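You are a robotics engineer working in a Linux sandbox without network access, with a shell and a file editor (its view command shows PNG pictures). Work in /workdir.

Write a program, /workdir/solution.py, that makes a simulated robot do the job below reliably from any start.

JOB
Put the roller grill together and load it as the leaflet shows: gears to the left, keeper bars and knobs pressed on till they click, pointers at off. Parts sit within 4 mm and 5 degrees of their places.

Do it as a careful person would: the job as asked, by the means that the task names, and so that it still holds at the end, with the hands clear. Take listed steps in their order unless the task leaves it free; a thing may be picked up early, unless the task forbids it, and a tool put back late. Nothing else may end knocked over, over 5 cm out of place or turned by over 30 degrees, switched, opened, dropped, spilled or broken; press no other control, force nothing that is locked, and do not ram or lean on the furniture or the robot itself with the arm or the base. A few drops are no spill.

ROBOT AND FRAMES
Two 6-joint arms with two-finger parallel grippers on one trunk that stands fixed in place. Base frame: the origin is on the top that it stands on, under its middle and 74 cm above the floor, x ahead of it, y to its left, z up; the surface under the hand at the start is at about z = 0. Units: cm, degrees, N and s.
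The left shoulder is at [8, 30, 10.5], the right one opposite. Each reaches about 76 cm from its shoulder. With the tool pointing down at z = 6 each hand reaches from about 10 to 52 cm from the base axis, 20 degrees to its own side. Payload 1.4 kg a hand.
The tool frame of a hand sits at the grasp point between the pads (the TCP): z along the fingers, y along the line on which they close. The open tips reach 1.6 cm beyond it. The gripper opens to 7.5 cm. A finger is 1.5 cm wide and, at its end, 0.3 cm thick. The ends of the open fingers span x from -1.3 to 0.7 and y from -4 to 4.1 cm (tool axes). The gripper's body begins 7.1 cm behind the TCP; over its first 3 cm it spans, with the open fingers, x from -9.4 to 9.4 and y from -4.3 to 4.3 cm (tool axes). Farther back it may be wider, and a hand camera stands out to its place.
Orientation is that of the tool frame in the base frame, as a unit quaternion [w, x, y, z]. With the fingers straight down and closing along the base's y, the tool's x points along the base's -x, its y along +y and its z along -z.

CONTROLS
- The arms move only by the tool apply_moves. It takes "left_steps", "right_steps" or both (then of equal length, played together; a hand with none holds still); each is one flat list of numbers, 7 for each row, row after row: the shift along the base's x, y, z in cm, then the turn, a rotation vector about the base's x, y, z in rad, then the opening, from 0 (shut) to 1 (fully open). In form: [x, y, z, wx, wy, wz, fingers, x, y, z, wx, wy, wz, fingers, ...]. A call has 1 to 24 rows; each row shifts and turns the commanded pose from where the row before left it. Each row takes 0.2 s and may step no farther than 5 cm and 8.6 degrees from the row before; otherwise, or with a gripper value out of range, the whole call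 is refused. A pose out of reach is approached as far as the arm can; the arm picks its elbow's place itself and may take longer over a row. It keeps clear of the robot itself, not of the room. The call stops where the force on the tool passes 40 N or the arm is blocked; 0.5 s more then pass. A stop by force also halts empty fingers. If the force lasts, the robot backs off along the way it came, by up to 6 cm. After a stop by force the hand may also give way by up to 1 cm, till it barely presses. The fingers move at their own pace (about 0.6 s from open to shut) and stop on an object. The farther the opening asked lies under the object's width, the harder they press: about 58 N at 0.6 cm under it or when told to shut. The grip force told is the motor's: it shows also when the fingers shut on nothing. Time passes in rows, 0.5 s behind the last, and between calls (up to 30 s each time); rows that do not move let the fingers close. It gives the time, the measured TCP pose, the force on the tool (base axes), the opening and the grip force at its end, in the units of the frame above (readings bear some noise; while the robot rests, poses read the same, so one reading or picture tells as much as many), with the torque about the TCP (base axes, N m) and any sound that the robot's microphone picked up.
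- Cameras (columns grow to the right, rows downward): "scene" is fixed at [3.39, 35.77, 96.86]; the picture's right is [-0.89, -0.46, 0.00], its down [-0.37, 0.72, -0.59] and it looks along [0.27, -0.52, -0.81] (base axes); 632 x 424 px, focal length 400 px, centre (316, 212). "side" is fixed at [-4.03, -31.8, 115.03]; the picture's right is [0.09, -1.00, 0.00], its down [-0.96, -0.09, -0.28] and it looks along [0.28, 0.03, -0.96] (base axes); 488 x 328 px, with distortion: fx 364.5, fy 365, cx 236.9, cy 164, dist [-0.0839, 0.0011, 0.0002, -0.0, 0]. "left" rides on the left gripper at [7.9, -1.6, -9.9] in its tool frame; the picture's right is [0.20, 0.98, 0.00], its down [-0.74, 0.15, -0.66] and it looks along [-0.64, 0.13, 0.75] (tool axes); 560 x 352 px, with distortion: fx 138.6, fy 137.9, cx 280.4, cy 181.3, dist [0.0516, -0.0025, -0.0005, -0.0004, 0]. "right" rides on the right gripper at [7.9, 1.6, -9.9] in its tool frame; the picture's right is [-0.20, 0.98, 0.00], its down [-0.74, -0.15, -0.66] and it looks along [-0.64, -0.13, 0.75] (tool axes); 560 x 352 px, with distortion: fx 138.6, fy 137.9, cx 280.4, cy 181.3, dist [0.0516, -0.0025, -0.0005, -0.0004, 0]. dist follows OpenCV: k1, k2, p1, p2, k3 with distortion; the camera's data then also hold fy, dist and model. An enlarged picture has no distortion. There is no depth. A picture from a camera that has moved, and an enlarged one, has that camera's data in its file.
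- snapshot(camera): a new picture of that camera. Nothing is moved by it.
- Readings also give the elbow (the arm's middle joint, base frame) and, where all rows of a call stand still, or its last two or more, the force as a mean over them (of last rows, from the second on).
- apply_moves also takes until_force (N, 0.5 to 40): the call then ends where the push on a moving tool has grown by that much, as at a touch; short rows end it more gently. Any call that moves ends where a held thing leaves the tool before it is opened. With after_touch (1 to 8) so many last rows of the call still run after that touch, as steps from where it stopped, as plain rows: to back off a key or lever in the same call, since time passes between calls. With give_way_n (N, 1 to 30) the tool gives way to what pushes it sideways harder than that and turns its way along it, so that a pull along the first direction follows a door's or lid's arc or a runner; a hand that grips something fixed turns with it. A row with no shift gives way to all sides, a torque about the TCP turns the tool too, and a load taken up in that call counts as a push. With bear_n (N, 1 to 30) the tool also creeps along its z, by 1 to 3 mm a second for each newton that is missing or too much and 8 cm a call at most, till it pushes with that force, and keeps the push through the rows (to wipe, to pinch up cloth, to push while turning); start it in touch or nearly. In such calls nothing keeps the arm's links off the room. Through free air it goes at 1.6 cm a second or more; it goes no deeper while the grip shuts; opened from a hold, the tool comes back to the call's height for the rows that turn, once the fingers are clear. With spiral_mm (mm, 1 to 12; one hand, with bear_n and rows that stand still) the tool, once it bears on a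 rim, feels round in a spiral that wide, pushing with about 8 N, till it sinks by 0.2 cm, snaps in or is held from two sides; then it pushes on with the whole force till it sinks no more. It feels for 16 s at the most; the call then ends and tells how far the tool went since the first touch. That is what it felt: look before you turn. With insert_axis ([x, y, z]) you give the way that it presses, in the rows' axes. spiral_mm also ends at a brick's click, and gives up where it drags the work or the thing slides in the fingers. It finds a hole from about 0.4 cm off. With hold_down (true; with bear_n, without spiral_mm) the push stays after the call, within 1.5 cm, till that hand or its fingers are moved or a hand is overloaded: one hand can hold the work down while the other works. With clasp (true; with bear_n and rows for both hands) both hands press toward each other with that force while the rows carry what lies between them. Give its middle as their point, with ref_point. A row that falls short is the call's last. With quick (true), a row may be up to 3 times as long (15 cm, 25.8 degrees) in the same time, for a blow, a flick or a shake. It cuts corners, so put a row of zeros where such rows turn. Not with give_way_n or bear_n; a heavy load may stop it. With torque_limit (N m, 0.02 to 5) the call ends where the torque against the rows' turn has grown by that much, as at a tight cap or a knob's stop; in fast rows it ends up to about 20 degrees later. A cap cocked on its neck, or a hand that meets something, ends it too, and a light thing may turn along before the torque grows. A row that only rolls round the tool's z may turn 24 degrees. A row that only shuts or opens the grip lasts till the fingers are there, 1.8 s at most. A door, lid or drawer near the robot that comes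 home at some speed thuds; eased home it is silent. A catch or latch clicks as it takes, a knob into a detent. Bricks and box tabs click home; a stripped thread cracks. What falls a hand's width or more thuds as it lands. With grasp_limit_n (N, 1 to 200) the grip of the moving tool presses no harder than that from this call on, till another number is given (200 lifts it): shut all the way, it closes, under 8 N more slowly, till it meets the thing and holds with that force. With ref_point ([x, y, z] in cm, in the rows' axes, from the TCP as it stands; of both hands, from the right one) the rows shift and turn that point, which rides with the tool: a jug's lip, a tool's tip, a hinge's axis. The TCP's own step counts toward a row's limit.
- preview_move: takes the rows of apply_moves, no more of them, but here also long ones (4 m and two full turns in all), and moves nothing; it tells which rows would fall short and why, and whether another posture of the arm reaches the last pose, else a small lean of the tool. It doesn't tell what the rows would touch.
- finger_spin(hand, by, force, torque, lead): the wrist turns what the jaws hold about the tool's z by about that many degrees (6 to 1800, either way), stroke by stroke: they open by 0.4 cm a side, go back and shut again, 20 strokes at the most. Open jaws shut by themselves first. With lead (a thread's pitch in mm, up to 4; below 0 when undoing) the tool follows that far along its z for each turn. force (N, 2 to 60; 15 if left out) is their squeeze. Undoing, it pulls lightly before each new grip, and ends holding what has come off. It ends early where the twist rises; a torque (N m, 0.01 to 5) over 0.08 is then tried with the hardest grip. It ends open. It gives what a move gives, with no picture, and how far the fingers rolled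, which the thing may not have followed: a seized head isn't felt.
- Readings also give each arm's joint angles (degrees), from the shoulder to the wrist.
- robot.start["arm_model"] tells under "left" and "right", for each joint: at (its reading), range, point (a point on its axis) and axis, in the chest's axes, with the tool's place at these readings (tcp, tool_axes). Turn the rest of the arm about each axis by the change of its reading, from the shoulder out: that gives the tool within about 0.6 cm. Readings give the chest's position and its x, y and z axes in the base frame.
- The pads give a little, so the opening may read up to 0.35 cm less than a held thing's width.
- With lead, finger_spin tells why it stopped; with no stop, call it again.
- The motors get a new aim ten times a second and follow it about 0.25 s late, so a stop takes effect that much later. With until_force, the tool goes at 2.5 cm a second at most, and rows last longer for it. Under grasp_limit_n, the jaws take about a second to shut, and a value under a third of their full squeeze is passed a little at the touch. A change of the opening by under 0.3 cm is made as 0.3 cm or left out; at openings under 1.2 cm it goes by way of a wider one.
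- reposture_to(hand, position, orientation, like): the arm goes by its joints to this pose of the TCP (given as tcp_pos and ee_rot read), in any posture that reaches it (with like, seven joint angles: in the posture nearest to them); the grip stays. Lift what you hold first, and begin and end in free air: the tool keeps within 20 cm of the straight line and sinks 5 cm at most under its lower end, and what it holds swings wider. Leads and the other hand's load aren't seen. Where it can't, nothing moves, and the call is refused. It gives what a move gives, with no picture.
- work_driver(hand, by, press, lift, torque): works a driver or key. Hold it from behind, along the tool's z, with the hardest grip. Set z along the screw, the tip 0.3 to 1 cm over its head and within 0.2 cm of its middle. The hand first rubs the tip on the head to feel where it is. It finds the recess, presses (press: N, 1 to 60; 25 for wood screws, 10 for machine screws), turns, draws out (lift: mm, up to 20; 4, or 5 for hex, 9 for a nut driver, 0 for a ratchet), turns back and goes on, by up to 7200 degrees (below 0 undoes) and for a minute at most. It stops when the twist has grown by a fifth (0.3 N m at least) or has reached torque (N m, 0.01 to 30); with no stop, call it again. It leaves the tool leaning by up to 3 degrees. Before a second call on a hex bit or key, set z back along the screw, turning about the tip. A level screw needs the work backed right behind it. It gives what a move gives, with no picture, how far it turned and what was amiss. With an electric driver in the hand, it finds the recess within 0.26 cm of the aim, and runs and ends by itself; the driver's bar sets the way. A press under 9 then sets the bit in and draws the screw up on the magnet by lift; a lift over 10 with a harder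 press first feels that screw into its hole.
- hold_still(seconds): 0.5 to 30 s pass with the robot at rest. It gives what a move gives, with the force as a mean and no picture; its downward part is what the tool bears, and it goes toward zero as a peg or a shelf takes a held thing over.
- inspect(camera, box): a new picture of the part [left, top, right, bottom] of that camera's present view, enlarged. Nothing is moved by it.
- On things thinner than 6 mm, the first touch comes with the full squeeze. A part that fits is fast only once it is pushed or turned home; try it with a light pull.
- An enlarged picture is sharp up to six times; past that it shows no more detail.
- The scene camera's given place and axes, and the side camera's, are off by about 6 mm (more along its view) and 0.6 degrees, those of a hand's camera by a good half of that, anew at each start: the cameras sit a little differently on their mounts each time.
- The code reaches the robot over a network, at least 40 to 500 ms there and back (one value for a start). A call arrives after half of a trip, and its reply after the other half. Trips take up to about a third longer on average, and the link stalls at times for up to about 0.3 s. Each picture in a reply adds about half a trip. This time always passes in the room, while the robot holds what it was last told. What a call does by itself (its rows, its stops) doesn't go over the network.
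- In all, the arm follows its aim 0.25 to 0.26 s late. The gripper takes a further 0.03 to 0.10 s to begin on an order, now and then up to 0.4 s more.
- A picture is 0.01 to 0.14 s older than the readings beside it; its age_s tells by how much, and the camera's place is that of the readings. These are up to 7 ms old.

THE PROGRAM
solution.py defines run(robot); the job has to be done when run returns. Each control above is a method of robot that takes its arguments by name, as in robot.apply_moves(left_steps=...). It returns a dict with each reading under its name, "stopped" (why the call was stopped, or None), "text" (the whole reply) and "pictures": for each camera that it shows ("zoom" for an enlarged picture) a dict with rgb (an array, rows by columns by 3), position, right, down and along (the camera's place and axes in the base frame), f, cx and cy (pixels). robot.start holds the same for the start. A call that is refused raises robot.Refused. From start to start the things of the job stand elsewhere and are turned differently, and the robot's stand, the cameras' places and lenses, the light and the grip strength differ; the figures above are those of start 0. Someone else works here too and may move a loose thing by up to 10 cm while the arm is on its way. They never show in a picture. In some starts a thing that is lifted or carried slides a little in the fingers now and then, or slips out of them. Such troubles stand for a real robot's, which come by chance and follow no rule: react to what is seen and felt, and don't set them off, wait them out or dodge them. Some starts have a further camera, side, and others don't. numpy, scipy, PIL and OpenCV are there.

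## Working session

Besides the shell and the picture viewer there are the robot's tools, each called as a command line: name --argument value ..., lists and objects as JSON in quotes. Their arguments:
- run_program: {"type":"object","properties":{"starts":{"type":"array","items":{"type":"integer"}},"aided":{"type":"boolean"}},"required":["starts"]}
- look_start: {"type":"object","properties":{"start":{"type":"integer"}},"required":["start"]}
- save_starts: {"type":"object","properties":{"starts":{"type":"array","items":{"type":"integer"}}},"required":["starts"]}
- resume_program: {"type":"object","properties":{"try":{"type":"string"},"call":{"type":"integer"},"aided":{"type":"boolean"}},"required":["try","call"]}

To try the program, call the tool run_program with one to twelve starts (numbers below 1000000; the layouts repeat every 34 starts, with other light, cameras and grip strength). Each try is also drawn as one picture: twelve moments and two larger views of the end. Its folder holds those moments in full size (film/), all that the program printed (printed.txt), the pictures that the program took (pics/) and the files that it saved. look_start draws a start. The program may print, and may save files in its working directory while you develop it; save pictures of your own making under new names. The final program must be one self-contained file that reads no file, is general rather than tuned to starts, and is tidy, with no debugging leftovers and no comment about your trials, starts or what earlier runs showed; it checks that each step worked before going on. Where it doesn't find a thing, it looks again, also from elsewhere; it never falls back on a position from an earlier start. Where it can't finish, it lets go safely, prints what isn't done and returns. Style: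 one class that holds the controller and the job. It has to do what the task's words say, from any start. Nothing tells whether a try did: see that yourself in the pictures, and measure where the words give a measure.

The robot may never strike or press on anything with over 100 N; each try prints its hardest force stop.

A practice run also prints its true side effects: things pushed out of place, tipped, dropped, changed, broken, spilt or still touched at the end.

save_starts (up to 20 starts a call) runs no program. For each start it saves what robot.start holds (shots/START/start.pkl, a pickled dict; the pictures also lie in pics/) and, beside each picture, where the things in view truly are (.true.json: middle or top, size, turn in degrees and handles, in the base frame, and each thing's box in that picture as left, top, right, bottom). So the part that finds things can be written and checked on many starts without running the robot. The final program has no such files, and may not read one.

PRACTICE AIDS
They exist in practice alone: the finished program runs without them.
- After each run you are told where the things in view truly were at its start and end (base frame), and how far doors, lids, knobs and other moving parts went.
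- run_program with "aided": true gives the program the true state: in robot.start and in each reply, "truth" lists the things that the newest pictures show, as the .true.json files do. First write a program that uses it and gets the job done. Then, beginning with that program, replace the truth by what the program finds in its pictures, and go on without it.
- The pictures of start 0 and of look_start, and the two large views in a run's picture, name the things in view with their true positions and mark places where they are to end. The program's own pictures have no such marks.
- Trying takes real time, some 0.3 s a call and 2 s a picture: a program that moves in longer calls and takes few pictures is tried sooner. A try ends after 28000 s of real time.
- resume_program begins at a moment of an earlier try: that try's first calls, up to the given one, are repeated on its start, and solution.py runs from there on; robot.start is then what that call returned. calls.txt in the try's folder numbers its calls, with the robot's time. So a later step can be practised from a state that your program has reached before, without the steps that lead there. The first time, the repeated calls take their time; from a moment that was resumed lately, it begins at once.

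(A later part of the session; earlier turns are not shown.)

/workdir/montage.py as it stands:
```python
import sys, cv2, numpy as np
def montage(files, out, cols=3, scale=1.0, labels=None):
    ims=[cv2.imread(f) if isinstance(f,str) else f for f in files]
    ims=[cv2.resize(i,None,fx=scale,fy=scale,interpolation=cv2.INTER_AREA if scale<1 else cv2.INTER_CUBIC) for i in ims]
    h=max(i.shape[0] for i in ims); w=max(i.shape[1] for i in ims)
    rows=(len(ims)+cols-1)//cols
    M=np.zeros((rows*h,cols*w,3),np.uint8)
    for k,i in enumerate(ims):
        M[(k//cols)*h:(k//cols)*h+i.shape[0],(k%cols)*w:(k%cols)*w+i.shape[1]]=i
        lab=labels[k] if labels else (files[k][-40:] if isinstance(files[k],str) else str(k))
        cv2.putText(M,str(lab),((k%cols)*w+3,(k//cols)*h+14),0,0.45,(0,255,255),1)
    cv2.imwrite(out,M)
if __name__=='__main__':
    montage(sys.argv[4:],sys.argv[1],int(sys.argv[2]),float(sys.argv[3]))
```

View /workdir/m.png

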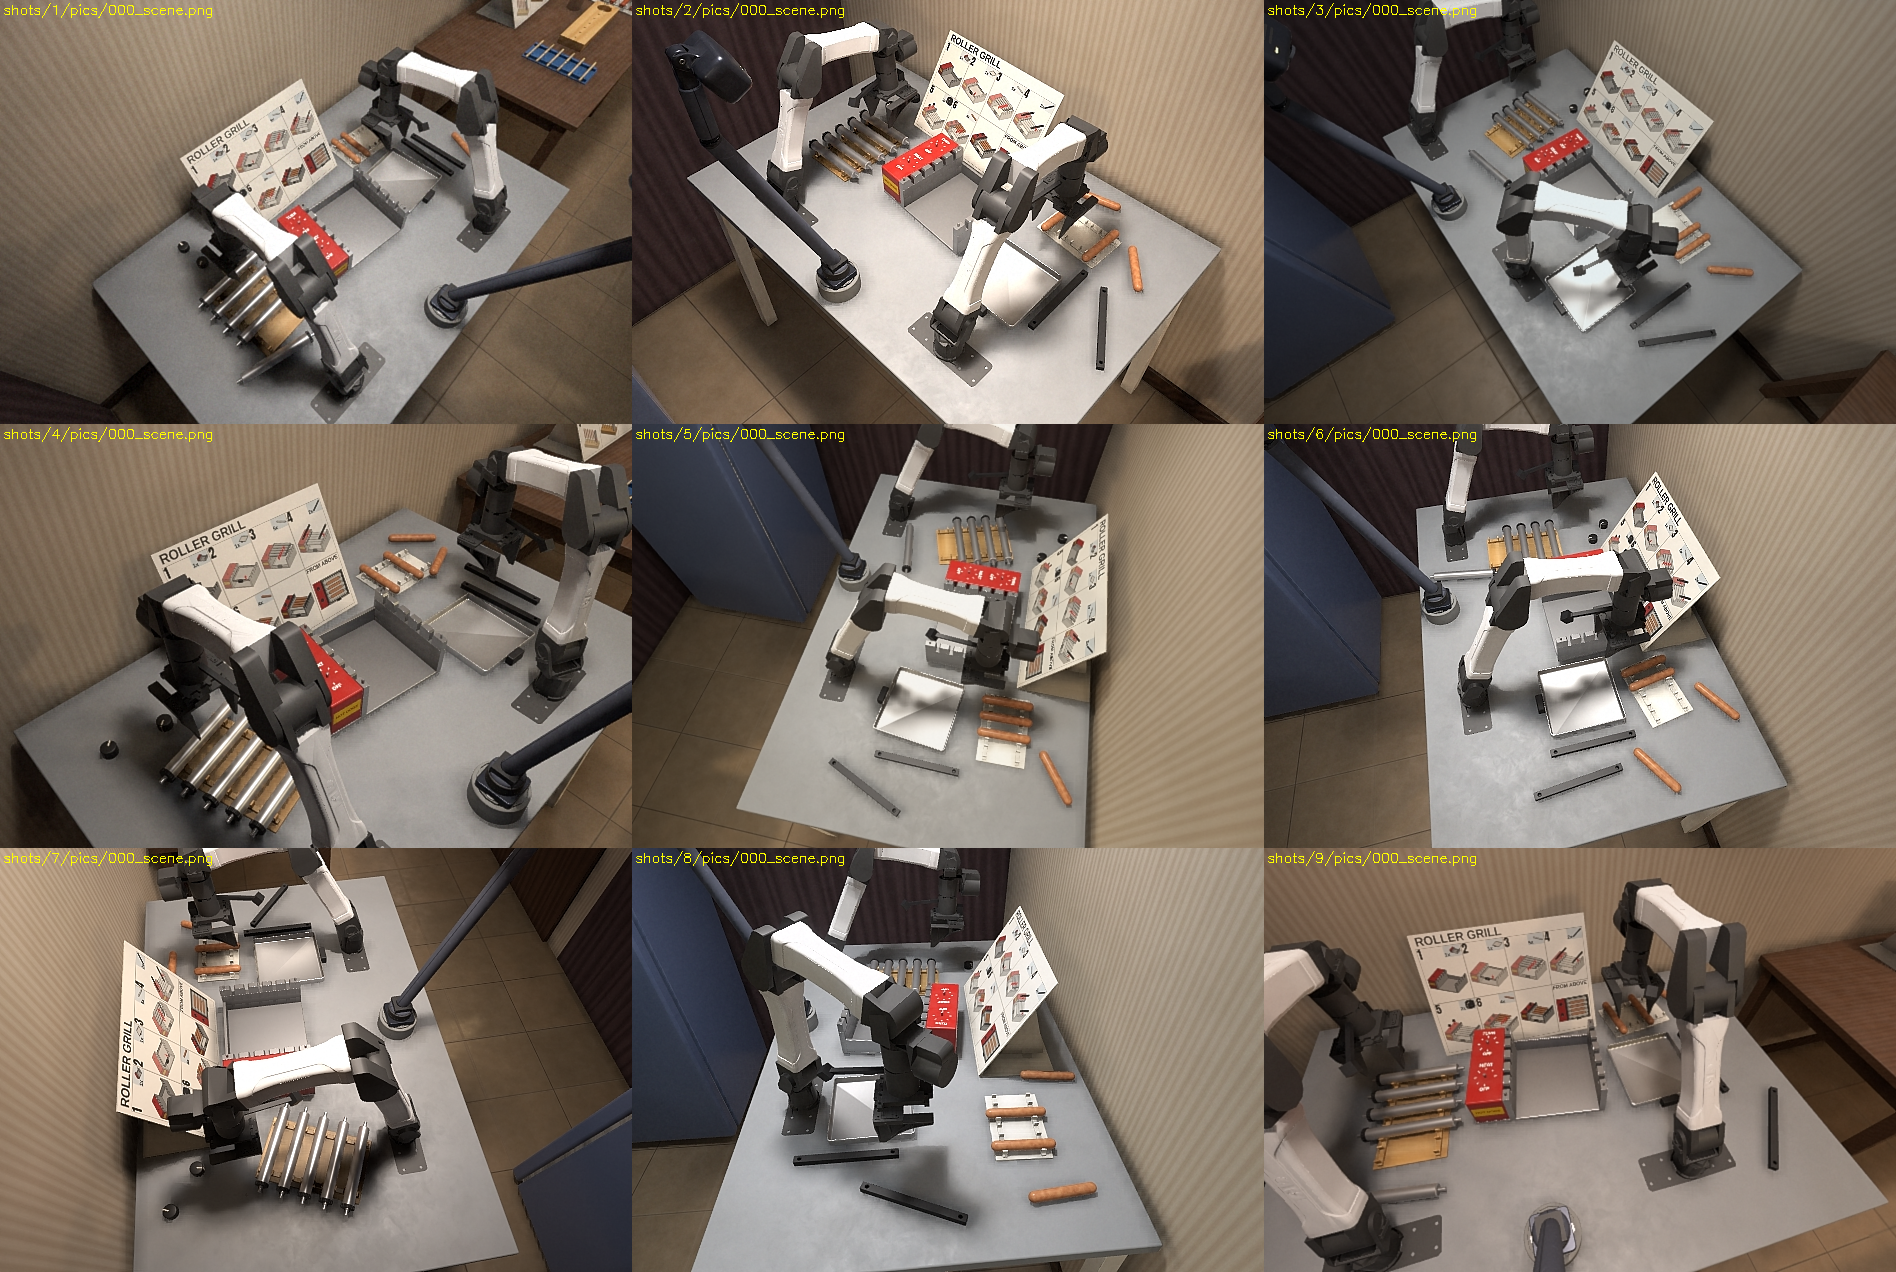

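```bash
cd /workdir; cat > truth.py <<'EOF'
import json,pickle,glob,os
def truth(s):
    th={}
    for f in glob.glob(f'/workdir/shots/{s}/pics/*.true.json'):
        for t in json.load(open(f))['things']:
            th[(t['name'],tuple(t['centre']))]=t
    by={}
    for (n,c),t in sorted(th.items()): by.setdefault(n,[]).append(t)
    return by
EOF
python3 - <<'EOF'
from truth import *
for s in range(34):
    d=pickle.load(open(f'shots/{s}/start.pkl','rb'))
    by=truth(s)
    f=lambda n:' '.join('(%g,%g,%g|%g)'%(*t['centre'],t['yaw']) for t in by.get(n,[]))
    print(s,'side' in d['pictures'],'G',f('roller grill'),by['roller grill'][0]['size'],'P',f('drip pan'),'K',f('keeper bar'),'N',f('dial knob'))
    print('     R',f('steel roller'))
    print('     B',f('bratwurst'), [n for n in by if n not in ('roller grill','drip pan','keeper bar','dial knob','steel roller','bratwurst','roller rest','sausage board')])
EOF
cat > solution.py <<'EOF'
import numpy as np
def run(robot):
    r=robot.inspect(camera='scene',box=[140,75,330,215])
    print(r['text'])
    print({k:v for k,v in r['pictures']['zoom'].items() if k!='rgb'}, r['pictures']['zoom']['rgb'].shape)
    r=robot.inspect(camera='scene',box=[140,75,240,150])
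    r=robot.inspect(camera='scene',box=[225,75,325,150])
    r=robot.inspect(camera='scene',box=[150,135,250,210])
    r=robot.inspect(camera='scene',box=[235,125,335,200])
    r=robot.inspect(camera='scene',box=[190,170,350,290])
    r=robot.inspect(camera='scene',box=[90,200,230,360])
    r=robot.inspect(camera='scene',box=[330,130,550,330])
    print({k:v for k,v in r['pictures']['zoom'].items() if k!='rgb'}, r['pictures']['zoom']['rgb'].shape)
    print(r.keys())
EOF
```

```text
0 True G (33.8,-18.8,5.6|-89) [29.6, 21.0, 11.1] P (32.6,-47.3,1.2|-86) K (31.1,-66.6,0.7|-91) (32.7,-60.9,0.7|-88) N (47.7,14.5,1|-149) (55.9,18.4,1|-140)
     R (14.6,8.5,2.7|-78) (19.3,9.5,2.7|-78) (23.9,10.6,2.7|-78) (28.6,11.6,2.7|-78) (33.3,12.6,2.7|-78)
     B (33,-74.8,1.1|-20) (54.2,-69.1,1.1|164) (57.6,-45.5,2.1|13) (61,-57,1.7|120) []
1 True G (34.4,1,5.6|-96) [29.6, 21.0, 11.1] P (33,-26.1,1.2|-87) K (32.5,-44.4,0.7|-90) (33.6,-39.9,0.7|-93) N (55.8,35,1|-147) (63.5,35.8,1|92)
     R (22,38,1.4|76) (31.1,32.4,2.7|-88) (35.9,32.6,2.7|-88) (40.7,32.8,2.7|-88) (45.5,33,2.7|-88)
     B (27,-51.9,1.1|-22) (53.5,-26.8,2.1|-5) (53.9,-22.4,2.1|-5) (54.3,-46.6,1.1|179) []
2 True G (37.1,0,5.6|-95) [29.6, 21.0, 11.1] P (27,-28.1,1.2|-90) K (32.5,-39.8,0.7|-90) (33.1,-51.1,0.7|-58) N (54.4,42,1|-93) (62.8,39.5,1|-157)
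     R (25.5,33.8,2.7|-89) (30.3,33.8,2.7|-89) (35.1,33.9,2.7|-89) (39.9,33.9,2.7|-89) (44.7,34,2.7|-89)
     B (51.4,-38.2,2.1|-4) (52.1,-47.8,1.1|-142) (52.4,-25.1,2.1|-4) (65,-28,1.1|-77) []
3 True G (35.7,-18.5,5.6|-91) [29.6, 21.0, 11.1] P (18.7,-46.8,1.2|-90) K (29.8,-71.9,0.7|-119) (32.3,-62.8,0.7|-92) N (55.4,10.3,1|-98) (64.7,13.9,1|-76)
     R (17,5,1.4|100) (31.2,13.4,2.7|-81) (36,14.2,2.7|-81) (40.7,14.9,2.7|-81) (45.5,15.7,2.7|-81)
     B (51.3,-55.4,2.1|-3) (51.5,-51,2.1|-3) (55,-67.4,1.1|-41) (61.9,-42.3,1.6|-179) []
4 True G (37.2,-4.1,5.6|-98) [29.6, 21.0, 11.1] P (25.2,-32.5,1.2|-94) K (28.2,-45.7,0.7|-88) (32.1,-52.7,0.7|-90) N (53.8,32.8,1|-141) (55.6,43.7,1|45)
     R (26.2,25.5,2.7|-74) (30.9,26.8,2.7|-74) (35.5,28,2.7|-74) (40.1,29.3,2.7|-74) (44.7,30.6,2.7|-74)
     B (48.3,-48.1,1.5|113) (53.2,-39.3,2.1|-3) (53.7,-30.5,2.1|-3) (60.2,-52,1.1|47) []
5 True G (39.2,-9.4,5.6|-92) [29.6, 21.0, 11.1] P (29,-37.4,1.2|-97) K (21.3,-59.4,0.7|66) (32.3,-51.5,0.7|-91) N (56.3,20,1|-71) (62.3,29.8,1|73)
     R (13.3,15.1,1.4|101) (29.2,20.3,2.7|-73) (33.8,21.6,2.7|-73) (38.4,23,2.7|-73) (43,24.4,2.7|-73)
     B (51.9,-32.1,2.1|1) (52,-36.5,2.1|1) (52.1,-40.9,2.1|1) (65.5,-48.1,1.1|-56) []
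6 True G (39.6,-10.5,5.6|-89) [29.6, 21.0, 11.1] P (31.6,-36.8,1.2|-90) K (26.9,-57.6,0.7|-85) (32.5,-49.8,0.7|-90) N (51.1,18.4,1|-73) (56.6,24.6,1|-56)
     R (8,11.9,1.4|171) (23.1,19.1,2.7|-93) (27.9,18.9,2.7|-93) (32.7,18.7,2.7|-93) (37.5,18.4,2.7|-93)
     B (45,-59.4,1.1|121) (50.9,-33.2,2.1|10) (51.7,-37.5,2.1|10) (65.9,-46.8,1.1|-60) []
7 True G (35.2,2.3,5.6|-91) [29.6, 21.0, 11.1] P (25.2,-26.8,1.2|-90) K (27.5,-39.8,0.7|-90) (28.7,-51.1,0.7|142) N (54.5,31.4,1|-99) (60.4,39.9,1|69)
     R (19,37.1,2.7|-114) (23.4,35.2,2.7|-114) (27.8,33.3,2.7|-114) (32.2,31.3,2.7|-114) (36.6,29.4,2.7|-114)
     B (46.1,-34.1,2.1|-3) (46.6,-25.3,2.1|-3) (51.1,-43.5,1.4|-31) (59.7,-28.6,1.1|-93) []
8 True G (29.4,-5.8,5.6|172) [29.6, 21.0, 11.1] P (21.9,-33.1,1.2|-178) K (17.3,-47.2,0.7|90) (30.3,-58.5,0.7|-114) N (52.1,29.4,1|39) (59.7,25.4,1|81)
     R (19.5,21.2,2.7|-94) (24.3,20.8,2.7|-94) (29.1,20.5,2.7|-94) (33.9,20.2,2.7|-94) (38.6,19.8,2.7|-94)
     B (53.4,-48.3,2.1|-2) (53.7,-39.5,2.1|-2) (58.6,-59,1.1|-175) (64.4,-27.5,1.1|-8) []
9 True G (34.6,-3.8,5.6|-98) [29.6, 21.0, 11.1] P (29.7,-32.3,1.2|-89) K (8.5,-52.6,0.7|54) (29.5,-46.2,0.7|-84) N (54.1,31.8,1|-117) (60.7,38.3,1|-22)
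     R (15,29.6,1.4|-98) (28.2,25.9,2.7|-94) (33,25.5,2.7|-94) (37.8,25.2,2.7|-94) (42.5,24.8,2.7|-94)
     B (49.4,-28.7,2.1|9) (50.6,-55.3,1.1|165) (50.7,-37.4,2.1|9) (54.9,-48.4,1.1|-153) []
10 True G (35.5,1.4,5.6|-98) [29.6, 21.0, 11.1] P (29,-25.8,1.2|-90) K (22.8,-45.9,0.7|82) (32.4,-38.4,0.7|-91) N (56.7,29,1|92) (60.4,36,1|-179)
     R (19.5,20.2,1.4|88) (32.3,32.3,2.7|-94) (37.1,32,2.7|-94) (41.9,31.6,2.7|-94) (46.6,31.2,2.7|-94)
     B (38.6,-47.8,1.1|-91) (54.4,-30.4,2.1|-5) (55.3,-21.6,2.1|-5) (55.8,-47.1,1.1|-160) []
11 True G (33.4,21.9,5.6|-91) [29.6, 21.0, 11.1] P (19.5,-6.3,1.2|-175) K (32.5,-24.4,0.7|-90) (33.6,-20.7,0.7|-90) N (47.6,54.7,1|-114) (56.9,54.7,1|129)
     R (13.2,50.1,1.7|-165) (26.8,50.4,2.7|-90) (31.6,50.4,2.7|-90) (36.4,50.4,2.7|-90) (41.2,50.5,2.7|-90)
     B (31,-33.2,1.1|25) (36.7,-7,1.1|-103) (43.8,-4.9,1.1|78) (60.3,-24,1.1|-2) []
12 True G (35,-3.9,5.6|-94) [29.6, 21.0, 11.1] P (32.7,-33.1,1.2|89) K (30.1,-46.5,0.7|-89) (30.3,-55.6,0.7|-72) N (52.4,25.8,1|159) (64,29.6,1|35)
     R (18.8,31.4,1.4|72) (27.8,27.4,2.7|-104) (32.4,26.3,2.7|-104) (37.1,25.2,2.7|-104) (41.8,24,2.7|-104)
     B (52.4,-50.3,1.1|11) (55.7,-27.9,2.1|1) (55.9,-36.7,2.1|1) (56,-41.1,2.1|1) []
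13 True G (36.7,-10.2,5.6|-90) [29.6, 21.0, 11.1] P (32.8,-37,1.2|-91) K (18.3,-55.9,0.7|83) (20.8,-49.6,0.7|-92) N (47.5,38.4,1|-106) (63.4,26.9,1|140)
     R (21.4,23.7,2.7|-91) (26.2,23.6,2.7|-91) (31,23.5,2.7|-91) (35.8,23.5,2.7|-91) (40.6,23.4,2.7|-91)
     B (52.5,-42.7,2.1|0) (52.5,-38.3,2.1|0) (52.5,-33.9,2.1|0) (60.1,-57.5,1.1|-16) []
14 True G (38.4,22.6,5.6|-91) [29.6, 21.0, 11.1] P (19.6,-6.1,1.2|89) K (25.4,-35,0.7|102) (32.5,-19.8,0.7|-90) N (56.9,47.6,1|150) (61.3,54.8,1|-56)
     R (18.8,46.1,1.4|-113) (31.4,53.5,2.7|-94) (36.2,53.2,2.7|-94) (41,52.8,2.7|-94) (45.8,52.5,2.7|-94)
     B (33.1,-25.5,1.1|164) (37.8,-2.4,1.1|75) (52.5,-8.3,2.1|0) (54.7,-24.6,1.1|160) []
15 True G (37.6,-20.4,5.6|-87) [29.6, 21.0, 11.1] P (31.6,-46.8,1.2|-90) K (27.4,-64.5,0.7|-97) (32.5,-59.8,0.7|-90) N (47.4,18.5,1|-58) (60.3,19,1|140)
     R (19,12.6,2.7|-89) (23.8,12.7,2.7|-89) (28.6,12.7,2.7|-89) (33.4,12.8,2.7|-89) (38.2,12.9,2.7|-89)
     B (25.4,-73.5,1.1|-22) (52.9,-42.8,2.1|26) (54.1,-63.8,1.1|161) (54.9,-46.7,2.1|26) []
16 True G (36.7,0.6,5.6|-84) [29.6, 21.0, 11.1] P (28.8,-27.1,1.2|-92) K (28.9,-41.4,0.7|-86) (32.8,-47.8,0.7|77) N (54.6,28.7,1|-90) (56.9,36,1|87)
     R (17.7,24.3,1.4|93) (30.3,30.1,2.7|-84) (35,30.6,2.7|-84) (39.8,31.2,2.7|-84) (44.6,31.7,2.7|-84)
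     B (50.9,-22.5,2.1|3) (51.2,-26.9,2.1|3) (51.4,-31.3,2.1|3) (53,-47.6,1.1|140) []
17 True G (34.5,0,5.6|-88) [29.6, 21.0, 11.1] P (29.5,-27.1,1.2|-90) K (31.9,-39.8,0.7|-96) (32.5,-44.4,0.7|-90) N (53.7,30.3,1|52) (55.9,44.6,1|-39)
     R (20.1,31.2,1.4|77) (32.3,33.5,2.7|-86) (37.1,33.9,2.7|-86) (41.9,34.2,2.7|-86) (46.7,34.6,2.7|-86)
     B (38.9,-53.2,1.1|148) (55.1,-30.9,2.1|0) (55.1,-22.1,2.1|0) (61.6,-44.4,1.1|-135) []
18 True G (34.1,11.1,5.6|-99) [29.6, 21.0, 11.1] P (30,-16.5,1.2|-88) K (36.1,-33.9,0.7|-87) (44.4,-41,0.7|-105) N (52.3,46.4,1|114) (54.8,40.5,1|69)
     R (17.3,44.7,1.7|-52) (29.4,41.6,2.7|-84) (34.2,42.1,2.7|-84) (38.9,42.6,2.7|-84) (43.7,43.1,2.7|-84)
     B (43,-12.6,1.1|75) (54.3,-26.1,2.1|3) (56.3,-32.7,1.1|-2) (61.6,-17.2,1.7|-2) []
19 True G (33.9,-9.7,5.6|-97) [29.6, 21.0, 11.1] P (31.6,-36.8,1.2|-90) K (24.1,-49.4,0.7|-93) (34.2,-59.1,0.7|-75) N (51.6,22.6,1|-122) (65.1,28.7,1|63)
     R (21.5,20.3,2.7|-78) (26.2,21.3,2.7|-78) (30.9,22.3,2.7|-78) (35.6,23.3,2.7|-78) (40.3,24.3,2.7|-78)
     B (54,-41.5,2.1|-4) (54.3,-37.1,2.1|-4) (54.5,-32.7,2.1|-4) (60.8,-53.1,1.1|2) []
20 True G (32.9,-19.6,5.6|-94) [29.6, 21.0, 11.1] P (31.6,-46.8,1.2|-90) K (29.6,-61,0.7|-97) (33.4,-65.8,0.7|-91) N (56,13.7,1|-58) (64,17.4,1|96)
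     R (16,14.5,1.4|-129) (29.5,12,2.7|-79) (34.2,12.9,2.7|-79) (39,13.8,2.7|-79) (43.7,14.7,2.7|-79)
     B (39.7,-73.7,1.1|6) (53.2,-50.9,2.1|0) (53.2,-46.5,2.1|0) (55.5,-66.2,1.4|-64) []
21 True G (37.9,-7.6,5.6|-92) [29.6, 21.0, 11.1] P (30.9,-36.5,1.2|89) K (28.7,-54.1,0.7|-91) (30.9,-49.6,0.7|-92) N (56.5,26.8,1|-77) (60.2,21,1|-107)
     R (16.9,17.4,1.4|-91) (22.7,18.4,1.4|-85) (36.7,23,2.7|-91) (41.5,22.9,2.7|-91) (46.3,22.8,2.7|-91)
     B (36.1,-62.9,1.1|-125) (52.5,-42.7,2.1|0) (52.5,-33.9,2.1|0) (57.3,-56.7,1.1|180) []
22 True G (36.4,-7.1,5.6|-90) [29.6, 21.0, 11.1] P (35.7,-34.9,1.2|-85) K (26.4,-50.1,0.7|-81) (38.3,-58.8,0.7|-81) N (50.2,19.1,1|178) (66.1,26.3,1|25)
     R (18.1,20.2,2.7|-78) (22.8,21.2,2.7|-78) (27.5,22.2,2.7|-78) (32.2,23.2,2.7|-78) (36.9,24.2,2.7|-78)
     B (55.6,-36.6,2.1|9) (56.3,-41,2.1|9) (57,-45.3,2.1|9) (57.4,-55.9,1.1|175) []
23 True G (31.8,-9.3,5.6|-84) [29.6, 21.0, 11.1] P (27.7,-36.8,1.2|-90) K (26.7,-54.2,0.7|83) (32.3,-49,0.7|-90) N (51.6,34.1,1|102) (54.9,23.3,1|158)
     R (18.8,22.6,1.4|-94) (30.7,23.9,2.7|-92) (35.5,23.7,2.7|-92) (40.3,23.6,2.7|-92) (45.1,23.4,2.7|-92)
     B (47.2,-59.2,1.1|159) (59.3,-46,2.1|-2) (59.6,-37.2,2.1|-2) (59.8,-32.8,2.1|-2) []
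24 True G (36.7,-9,5.6|-94) [29.6, 21.0, 11.1] P (31.6,-38.4,1.2|-96) K (26.4,-62.6,0.7|-85) (30.9,-54.6,0.7|95) N (54.5,22.2,1|-114) (55.5,33.6,1|-13)
     R (18.9,16.2,1.4|78) (31.7,20,2.7|-90) (36.5,20,2.7|-90) (41.3,20,2.7|-90) (46.1,20,2.7|-90)
     B (51.8,-45.7,2.1|-2) (52.1,-36.9,2.1|-2) (52.2,-32.5,2.1|-2) (52.5,-55.7,1.1|-16) []
25 True G (32.2,-19.6,5.6|-87) [29.6, 21.0, 11.1] P (29.9,-47.3,1.2|-95) K (17.8,-66.9,0.7|-87) (27,-62.6,0.7|-91) N (51.2,27,1|27) (60.4,13.8,1|157)
     R (16.5,13.9,1.4|67) (29.2,9.4,2.7|-85) (34,9.8,2.7|-85) (38.8,10.2,2.7|-85) (43.6,10.6,2.7|-85)
     B (51.2,-62.5,1.5|55) (52.7,-53.2,2.1|-10) (53.4,-48.9,2.1|-10) (54.1,-44.5,2.1|-10) []
26 True G (40.2,-8.5,5.6|-88) [29.6, 21.0, 11.1] P (33.4,-37.5,1.2|-93) K (24.4,-58.4,0.7|62) (32.5,-49.8,0.7|-90) N (51.3,21,1|-138) (62.6,27.7,1|-152)
     R (25,24,2.7|-96) (29.8,23.5,2.7|-96) (34.5,23.1,2.7|-96) (39.3,22.6,2.7|-96) (44.1,22.2,2.7|-96)
     B (46.3,-60.9,1.1|-86) (51.9,-57.1,1.4|-79) (53.8,-45.3,2.1|-3) (66.7,-54,1.1|-99) []
27 True G (38.6,-5,5.6|-84) [29.6, 21.0, 11.1] P (30.5,-32.5,1.2|-86) K (27,-48.2,0.7|-85) (35.7,-57.5,0.7|77) N (51.9,28.5,1|-171) (55.2,36.3,1|115)
     R (22,18.8,1.4|92) (31.7,25,2.7|-90) (36.5,25,2.7|-90) (41.3,25,2.7|-90) (46.1,25,2.7|-90)
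     B (57.7,-41.3,2.1|-12) (58.6,-37,2.1|-12) (59.5,-32.7,2.1|-12) (61.3,-51.6,1.1|12) []
28 True G (39.5,6.8,5.6|-89) [29.6, 21.0, 11.1] P (32.9,-20,1.2|-84) K (31.5,-38.8,0.7|-116) (39.8,-50.5,0.7|-100) N (57.8,43.4,1|-169) (61,33.8,1|-171)
     R (18.4,39.2,1.4|-110) (29,36.5,2.7|-87) (33.8,36.7,2.7|-87) (38.6,37,2.7|-87) (43.4,37.3,2.7|-87)
     B (50.7,-39.7,1.1|-27) (55.6,-27.9,2.1|-3) (56.1,-19.1,2.1|-3) (59.8,-23.7,2.1|-178) []
29 True G (29.6,-7.9,5.6|177) [29.6, 21.0, 11.1] P (25.7,-32.6,1.2|-87) K (27.5,-49.4,0.7|-90) (28.5,-45.9,0.7|-91) N (48.5,24.1,1|-109) (62,25.1,1|-21)
     R (17.4,16.5,1.4|-90) (27.4,23.2,2.7|-85) (32.1,23.6,2.7|-85) (36.9,24,2.7|-85) (41.7,24.4,2.7|-85)
     B (31.5,-57.2,1.1|131) (54,-28.5,2.1|10) (54.1,-53.5,1.1|156) (55.6,-37.1,2.1|10) []
30 True G (33.3,-16.1,5.6|-90) [29.6, 21.0, 11.1] P (26.6,-42.5,1.2|-89) K (22.8,-55.1,0.7|-90) (28.2,-65.4,0.7|-54) N (50.5,13.8,1|86) (60.3,15.7,1|122)
     R (16.2,13.2,1.4|86) (25.9,18.1,2.7|-89) (30.7,18.2,2.7|-89) (35.5,18.3,2.7|-89) (40.3,18.3,2.7|-89)
     B (47.5,-52.1,2.1|0) (47.5,-43.3,2.1|0) (49,-64.9,1.1|-88) (56.4,-34.2,1.1|168) []
31 True G (33.7,21.3,5.6|-87) [29.6, 21.0, 11.1] P (24.3,-7.1,1.2|86) K (31.1,-21.2,0.7|-88) (33.2,-30.8,0.7|-61) N (60.3,61.3,1|127) (62.6,55.3,1|-179)
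     R (6.7,45.6,1.4|-37) (22.5,49.4,2.7|-80) (27.2,50.3,2.7|-80) (32,51.1,2.7|-80) (36.7,52,2.7|-80)
     B (52.5,-11.8,2.1|-1) (52.6,-3,2.1|-1) (55.3,-27.4,1.1|-151) (63.7,-5.2,1.1|98) []
32 True G (38.3,-19.8,5.6|-84) [29.6, 21.0, 11.1] P (31.6,-46.8,1.2|-90) K (27.8,-68.4,0.7|76) (32.7,-61.9,0.7|-90) N (54.6,8.4,1|161) (59.1,16.5,1|-54)
     R (15.9,2.6,1.4|-45) (29.7,10.1,2.7|-81) (34.4,10.8,2.7|-81) (39.2,11.6,2.7|-81) (43.9,12.3,2.7|-81)
     B (51.3,-43.1,2.1|3) (51.8,-51.9,2.1|3) (52,-61.6,1.5|-113) (65.2,-48.9,1.1|-99) []
33 True G (34.4,-7.7,5.6|-89) [29.6, 21.0, 11.1] P (24.9,-36.3,1.2|-86) K (25.9,-54.1,0.7|-87) (32.1,-49.6,0.7|-89) N (57.1,20.1,1|152) (58.4,36,1|-163)
     R (26,22.6,2.7|-80) (30.7,23.4,2.7|-80) (35.4,24.3,2.7|-80) (40.1,25.1,2.7|-80) (44.9,25.9,2.7|-80)
     B (33.7,-62.8,1.1|143) (51.9,-33.1,2.1|13) (54,-41.6,2.1|13) (54.1,-55.2,1.1|12) []
```

run_program --starts '[9]'

```text
start 9: the program ran to its end; ended at 4 s after 8 calls; force stops 0; side effects: none; picture: runs/003_start9/film.png
truly, at the start (base frame, cm): roller grill middle [34.6, -3.8, 5.6], turned -98.0 degrees; drip pan middle [29.7, -32.3, 1.2], turned -89.0 degrees; steel roller middle [15.0, 29.6, 1.4], turned -98.0 degrees; steel roller middle [28.2, 25.9, 2.7], turned -94.0 degrees; steel roller middle [33.0, 25.5, 2.7], turned -94.0 degrees; steel roller middle [37.8, 25.2, 2.7], turned -94.0 degrees; steel roller middle [42.5, 24.8, 2.7], turned -94.0 degrees; bratwurst middle [49.4, -28.7, 2.1], turned 9.0 degrees; bratwurst middle [50.6, -55.3, 1.1], turned 165.0 degrees; bratwurst middle [50.7, -37.4, 2.1], turned 9.0 degrees; bratwurst middle [54.9, -48.4, 1.1], turned -153.0 degrees; keeper bar middle [29.5, -46.2, 0.7], turned -84.0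 degrees; dial knob middle [54.1, 31.8, 1.0], turned -117.0 degrees; keeper bar middle [8.5, -52.6, 0.7], turned 54.0 degrees; dial knob middle [60.7, 38.3, 1.0], turned -22.0 degrees; roller rest middle [33.0, 25.5, 1.4], turned -94.0 degrees
truly, at the end (base frame, cm): roller grill middle [34.6, -3.8, 5.6], turned -98.0 degrees; drip pan middle [29.7, -32.3, 1.2], turned -89.0 degrees; steel roller middle [15.0, 29.6, 1.4], turned -98.0 degrees; steel roller middle [28.2, 25.9, 2.7], turned -94.0 degrees; steel roller middle [33.0, 25.5, 2.7], turned -94.0 degrees; steel roller middle [37.8, 25.2, 2.7], turned -94.0 degrees; steel roller middle [42.5, 24.8, 2.7], turned -94.0 degrees; bratwurst middle [49.4, -28.7, 2.1], turned 9.0 degrees; bratwurst middle [50.6, -55.3, 1.1], turned 165.0 degrees; bratwurst middle [50.7, -37.4, 2.1], turned 9.0 degrees; bratwurst middle [54.9, -48.4, 1.1], turned -153.0 degrees; keeper bar middle [29.5, -46.2, 0.7], turned -84.0 degrees; dial knob middle [54.1, 31.8, 1.0], turned -117.0 degrees; keeper bar middle [8.5, -52.6, 0.7], turned 54.0 degrees; dial knob middle [60.7, 38.3, 1.0], turned -22.0 degrees; roller rest middle [33.0, 25.5, 1.4], turned -94.0 degrees
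3.03 times; it has an f, cx and cy of its own
{'position': array([-8.41, -2.01, 63.35]), 'right': array([-0.255 , -0.9669,  0.    ]), 'down': array([-0.7647,  0.2017, -0.6121]), 'along': array([ 0.5918, -0.1561, -0.7908]), 'f': 900.6, 'cx': 561.3, 'cy': 414.9, 'age_s': 0.021} (424, 632, 3)
{'position': array([-8.41, -2.01, 63.35]), 'right': array([-0.255 , -0.9669,  0.    ]), 'down': array([-0.7647,  0.2017, -0.6121]), 'along': array([ 0.5918, -0.1561, -0.7908]), 'f': 630.4, 'cx': 53.1, 'cy': 173.8, 'age_s': 0.02} (424, 632, 3)
dict_keys(['stopped', 'text', '2.12 times; it has an f, cx and cy of its own', 'pictures'])
```

```bash
cd /workdir; ls -R runs/003_start9; cat runs/003_start9/calls.txt; python3 montage.py m.png 2 1.5 runs/003_start9/pics/00{2,3,4,5}_zoom.png;  python3 montage.py m2.png 2 1.5 runs/003_start9/pics/00{1,6,7,8}_zoom.png
```

```text
runs/003_start9:
calls.txt
film
film.png
pics
printed.txt
solution.py

runs/003_start9/film:
00_0s.png
01_0s.png
02_0s.png
03_0s.png
04_0s.png
05_0s.png
06_4s.png
07_4s.png
08_4s.png
09_4s.png
10_4s.png
11_4s.png

runs/003_start9/pics:
000_left.json
000_left.png
000_right.json
000_right.png
000_scene.json
000_scene.png
000_side.json
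000_side.png
001_zoom.json
001_zoom.png
002_zoom.json
002_zoom.png
003_zoom.json
003_zoom.png
004_zoom.json
004_zoom.png
005_zoom.json
005_zoom.png
006_zoom.json
006_zoom.png
007_zoom.json
007_zoom.png
008_zoom.json
008_zoom.png
1 0.2 s inspect
2 0.7 s inspect
3 1.2 s inspect
4 1.6 s inspect
5 2.1 s inspect
6 2.6 s inspect
7 3.1 s inspect
8 3.6 s inspect
```

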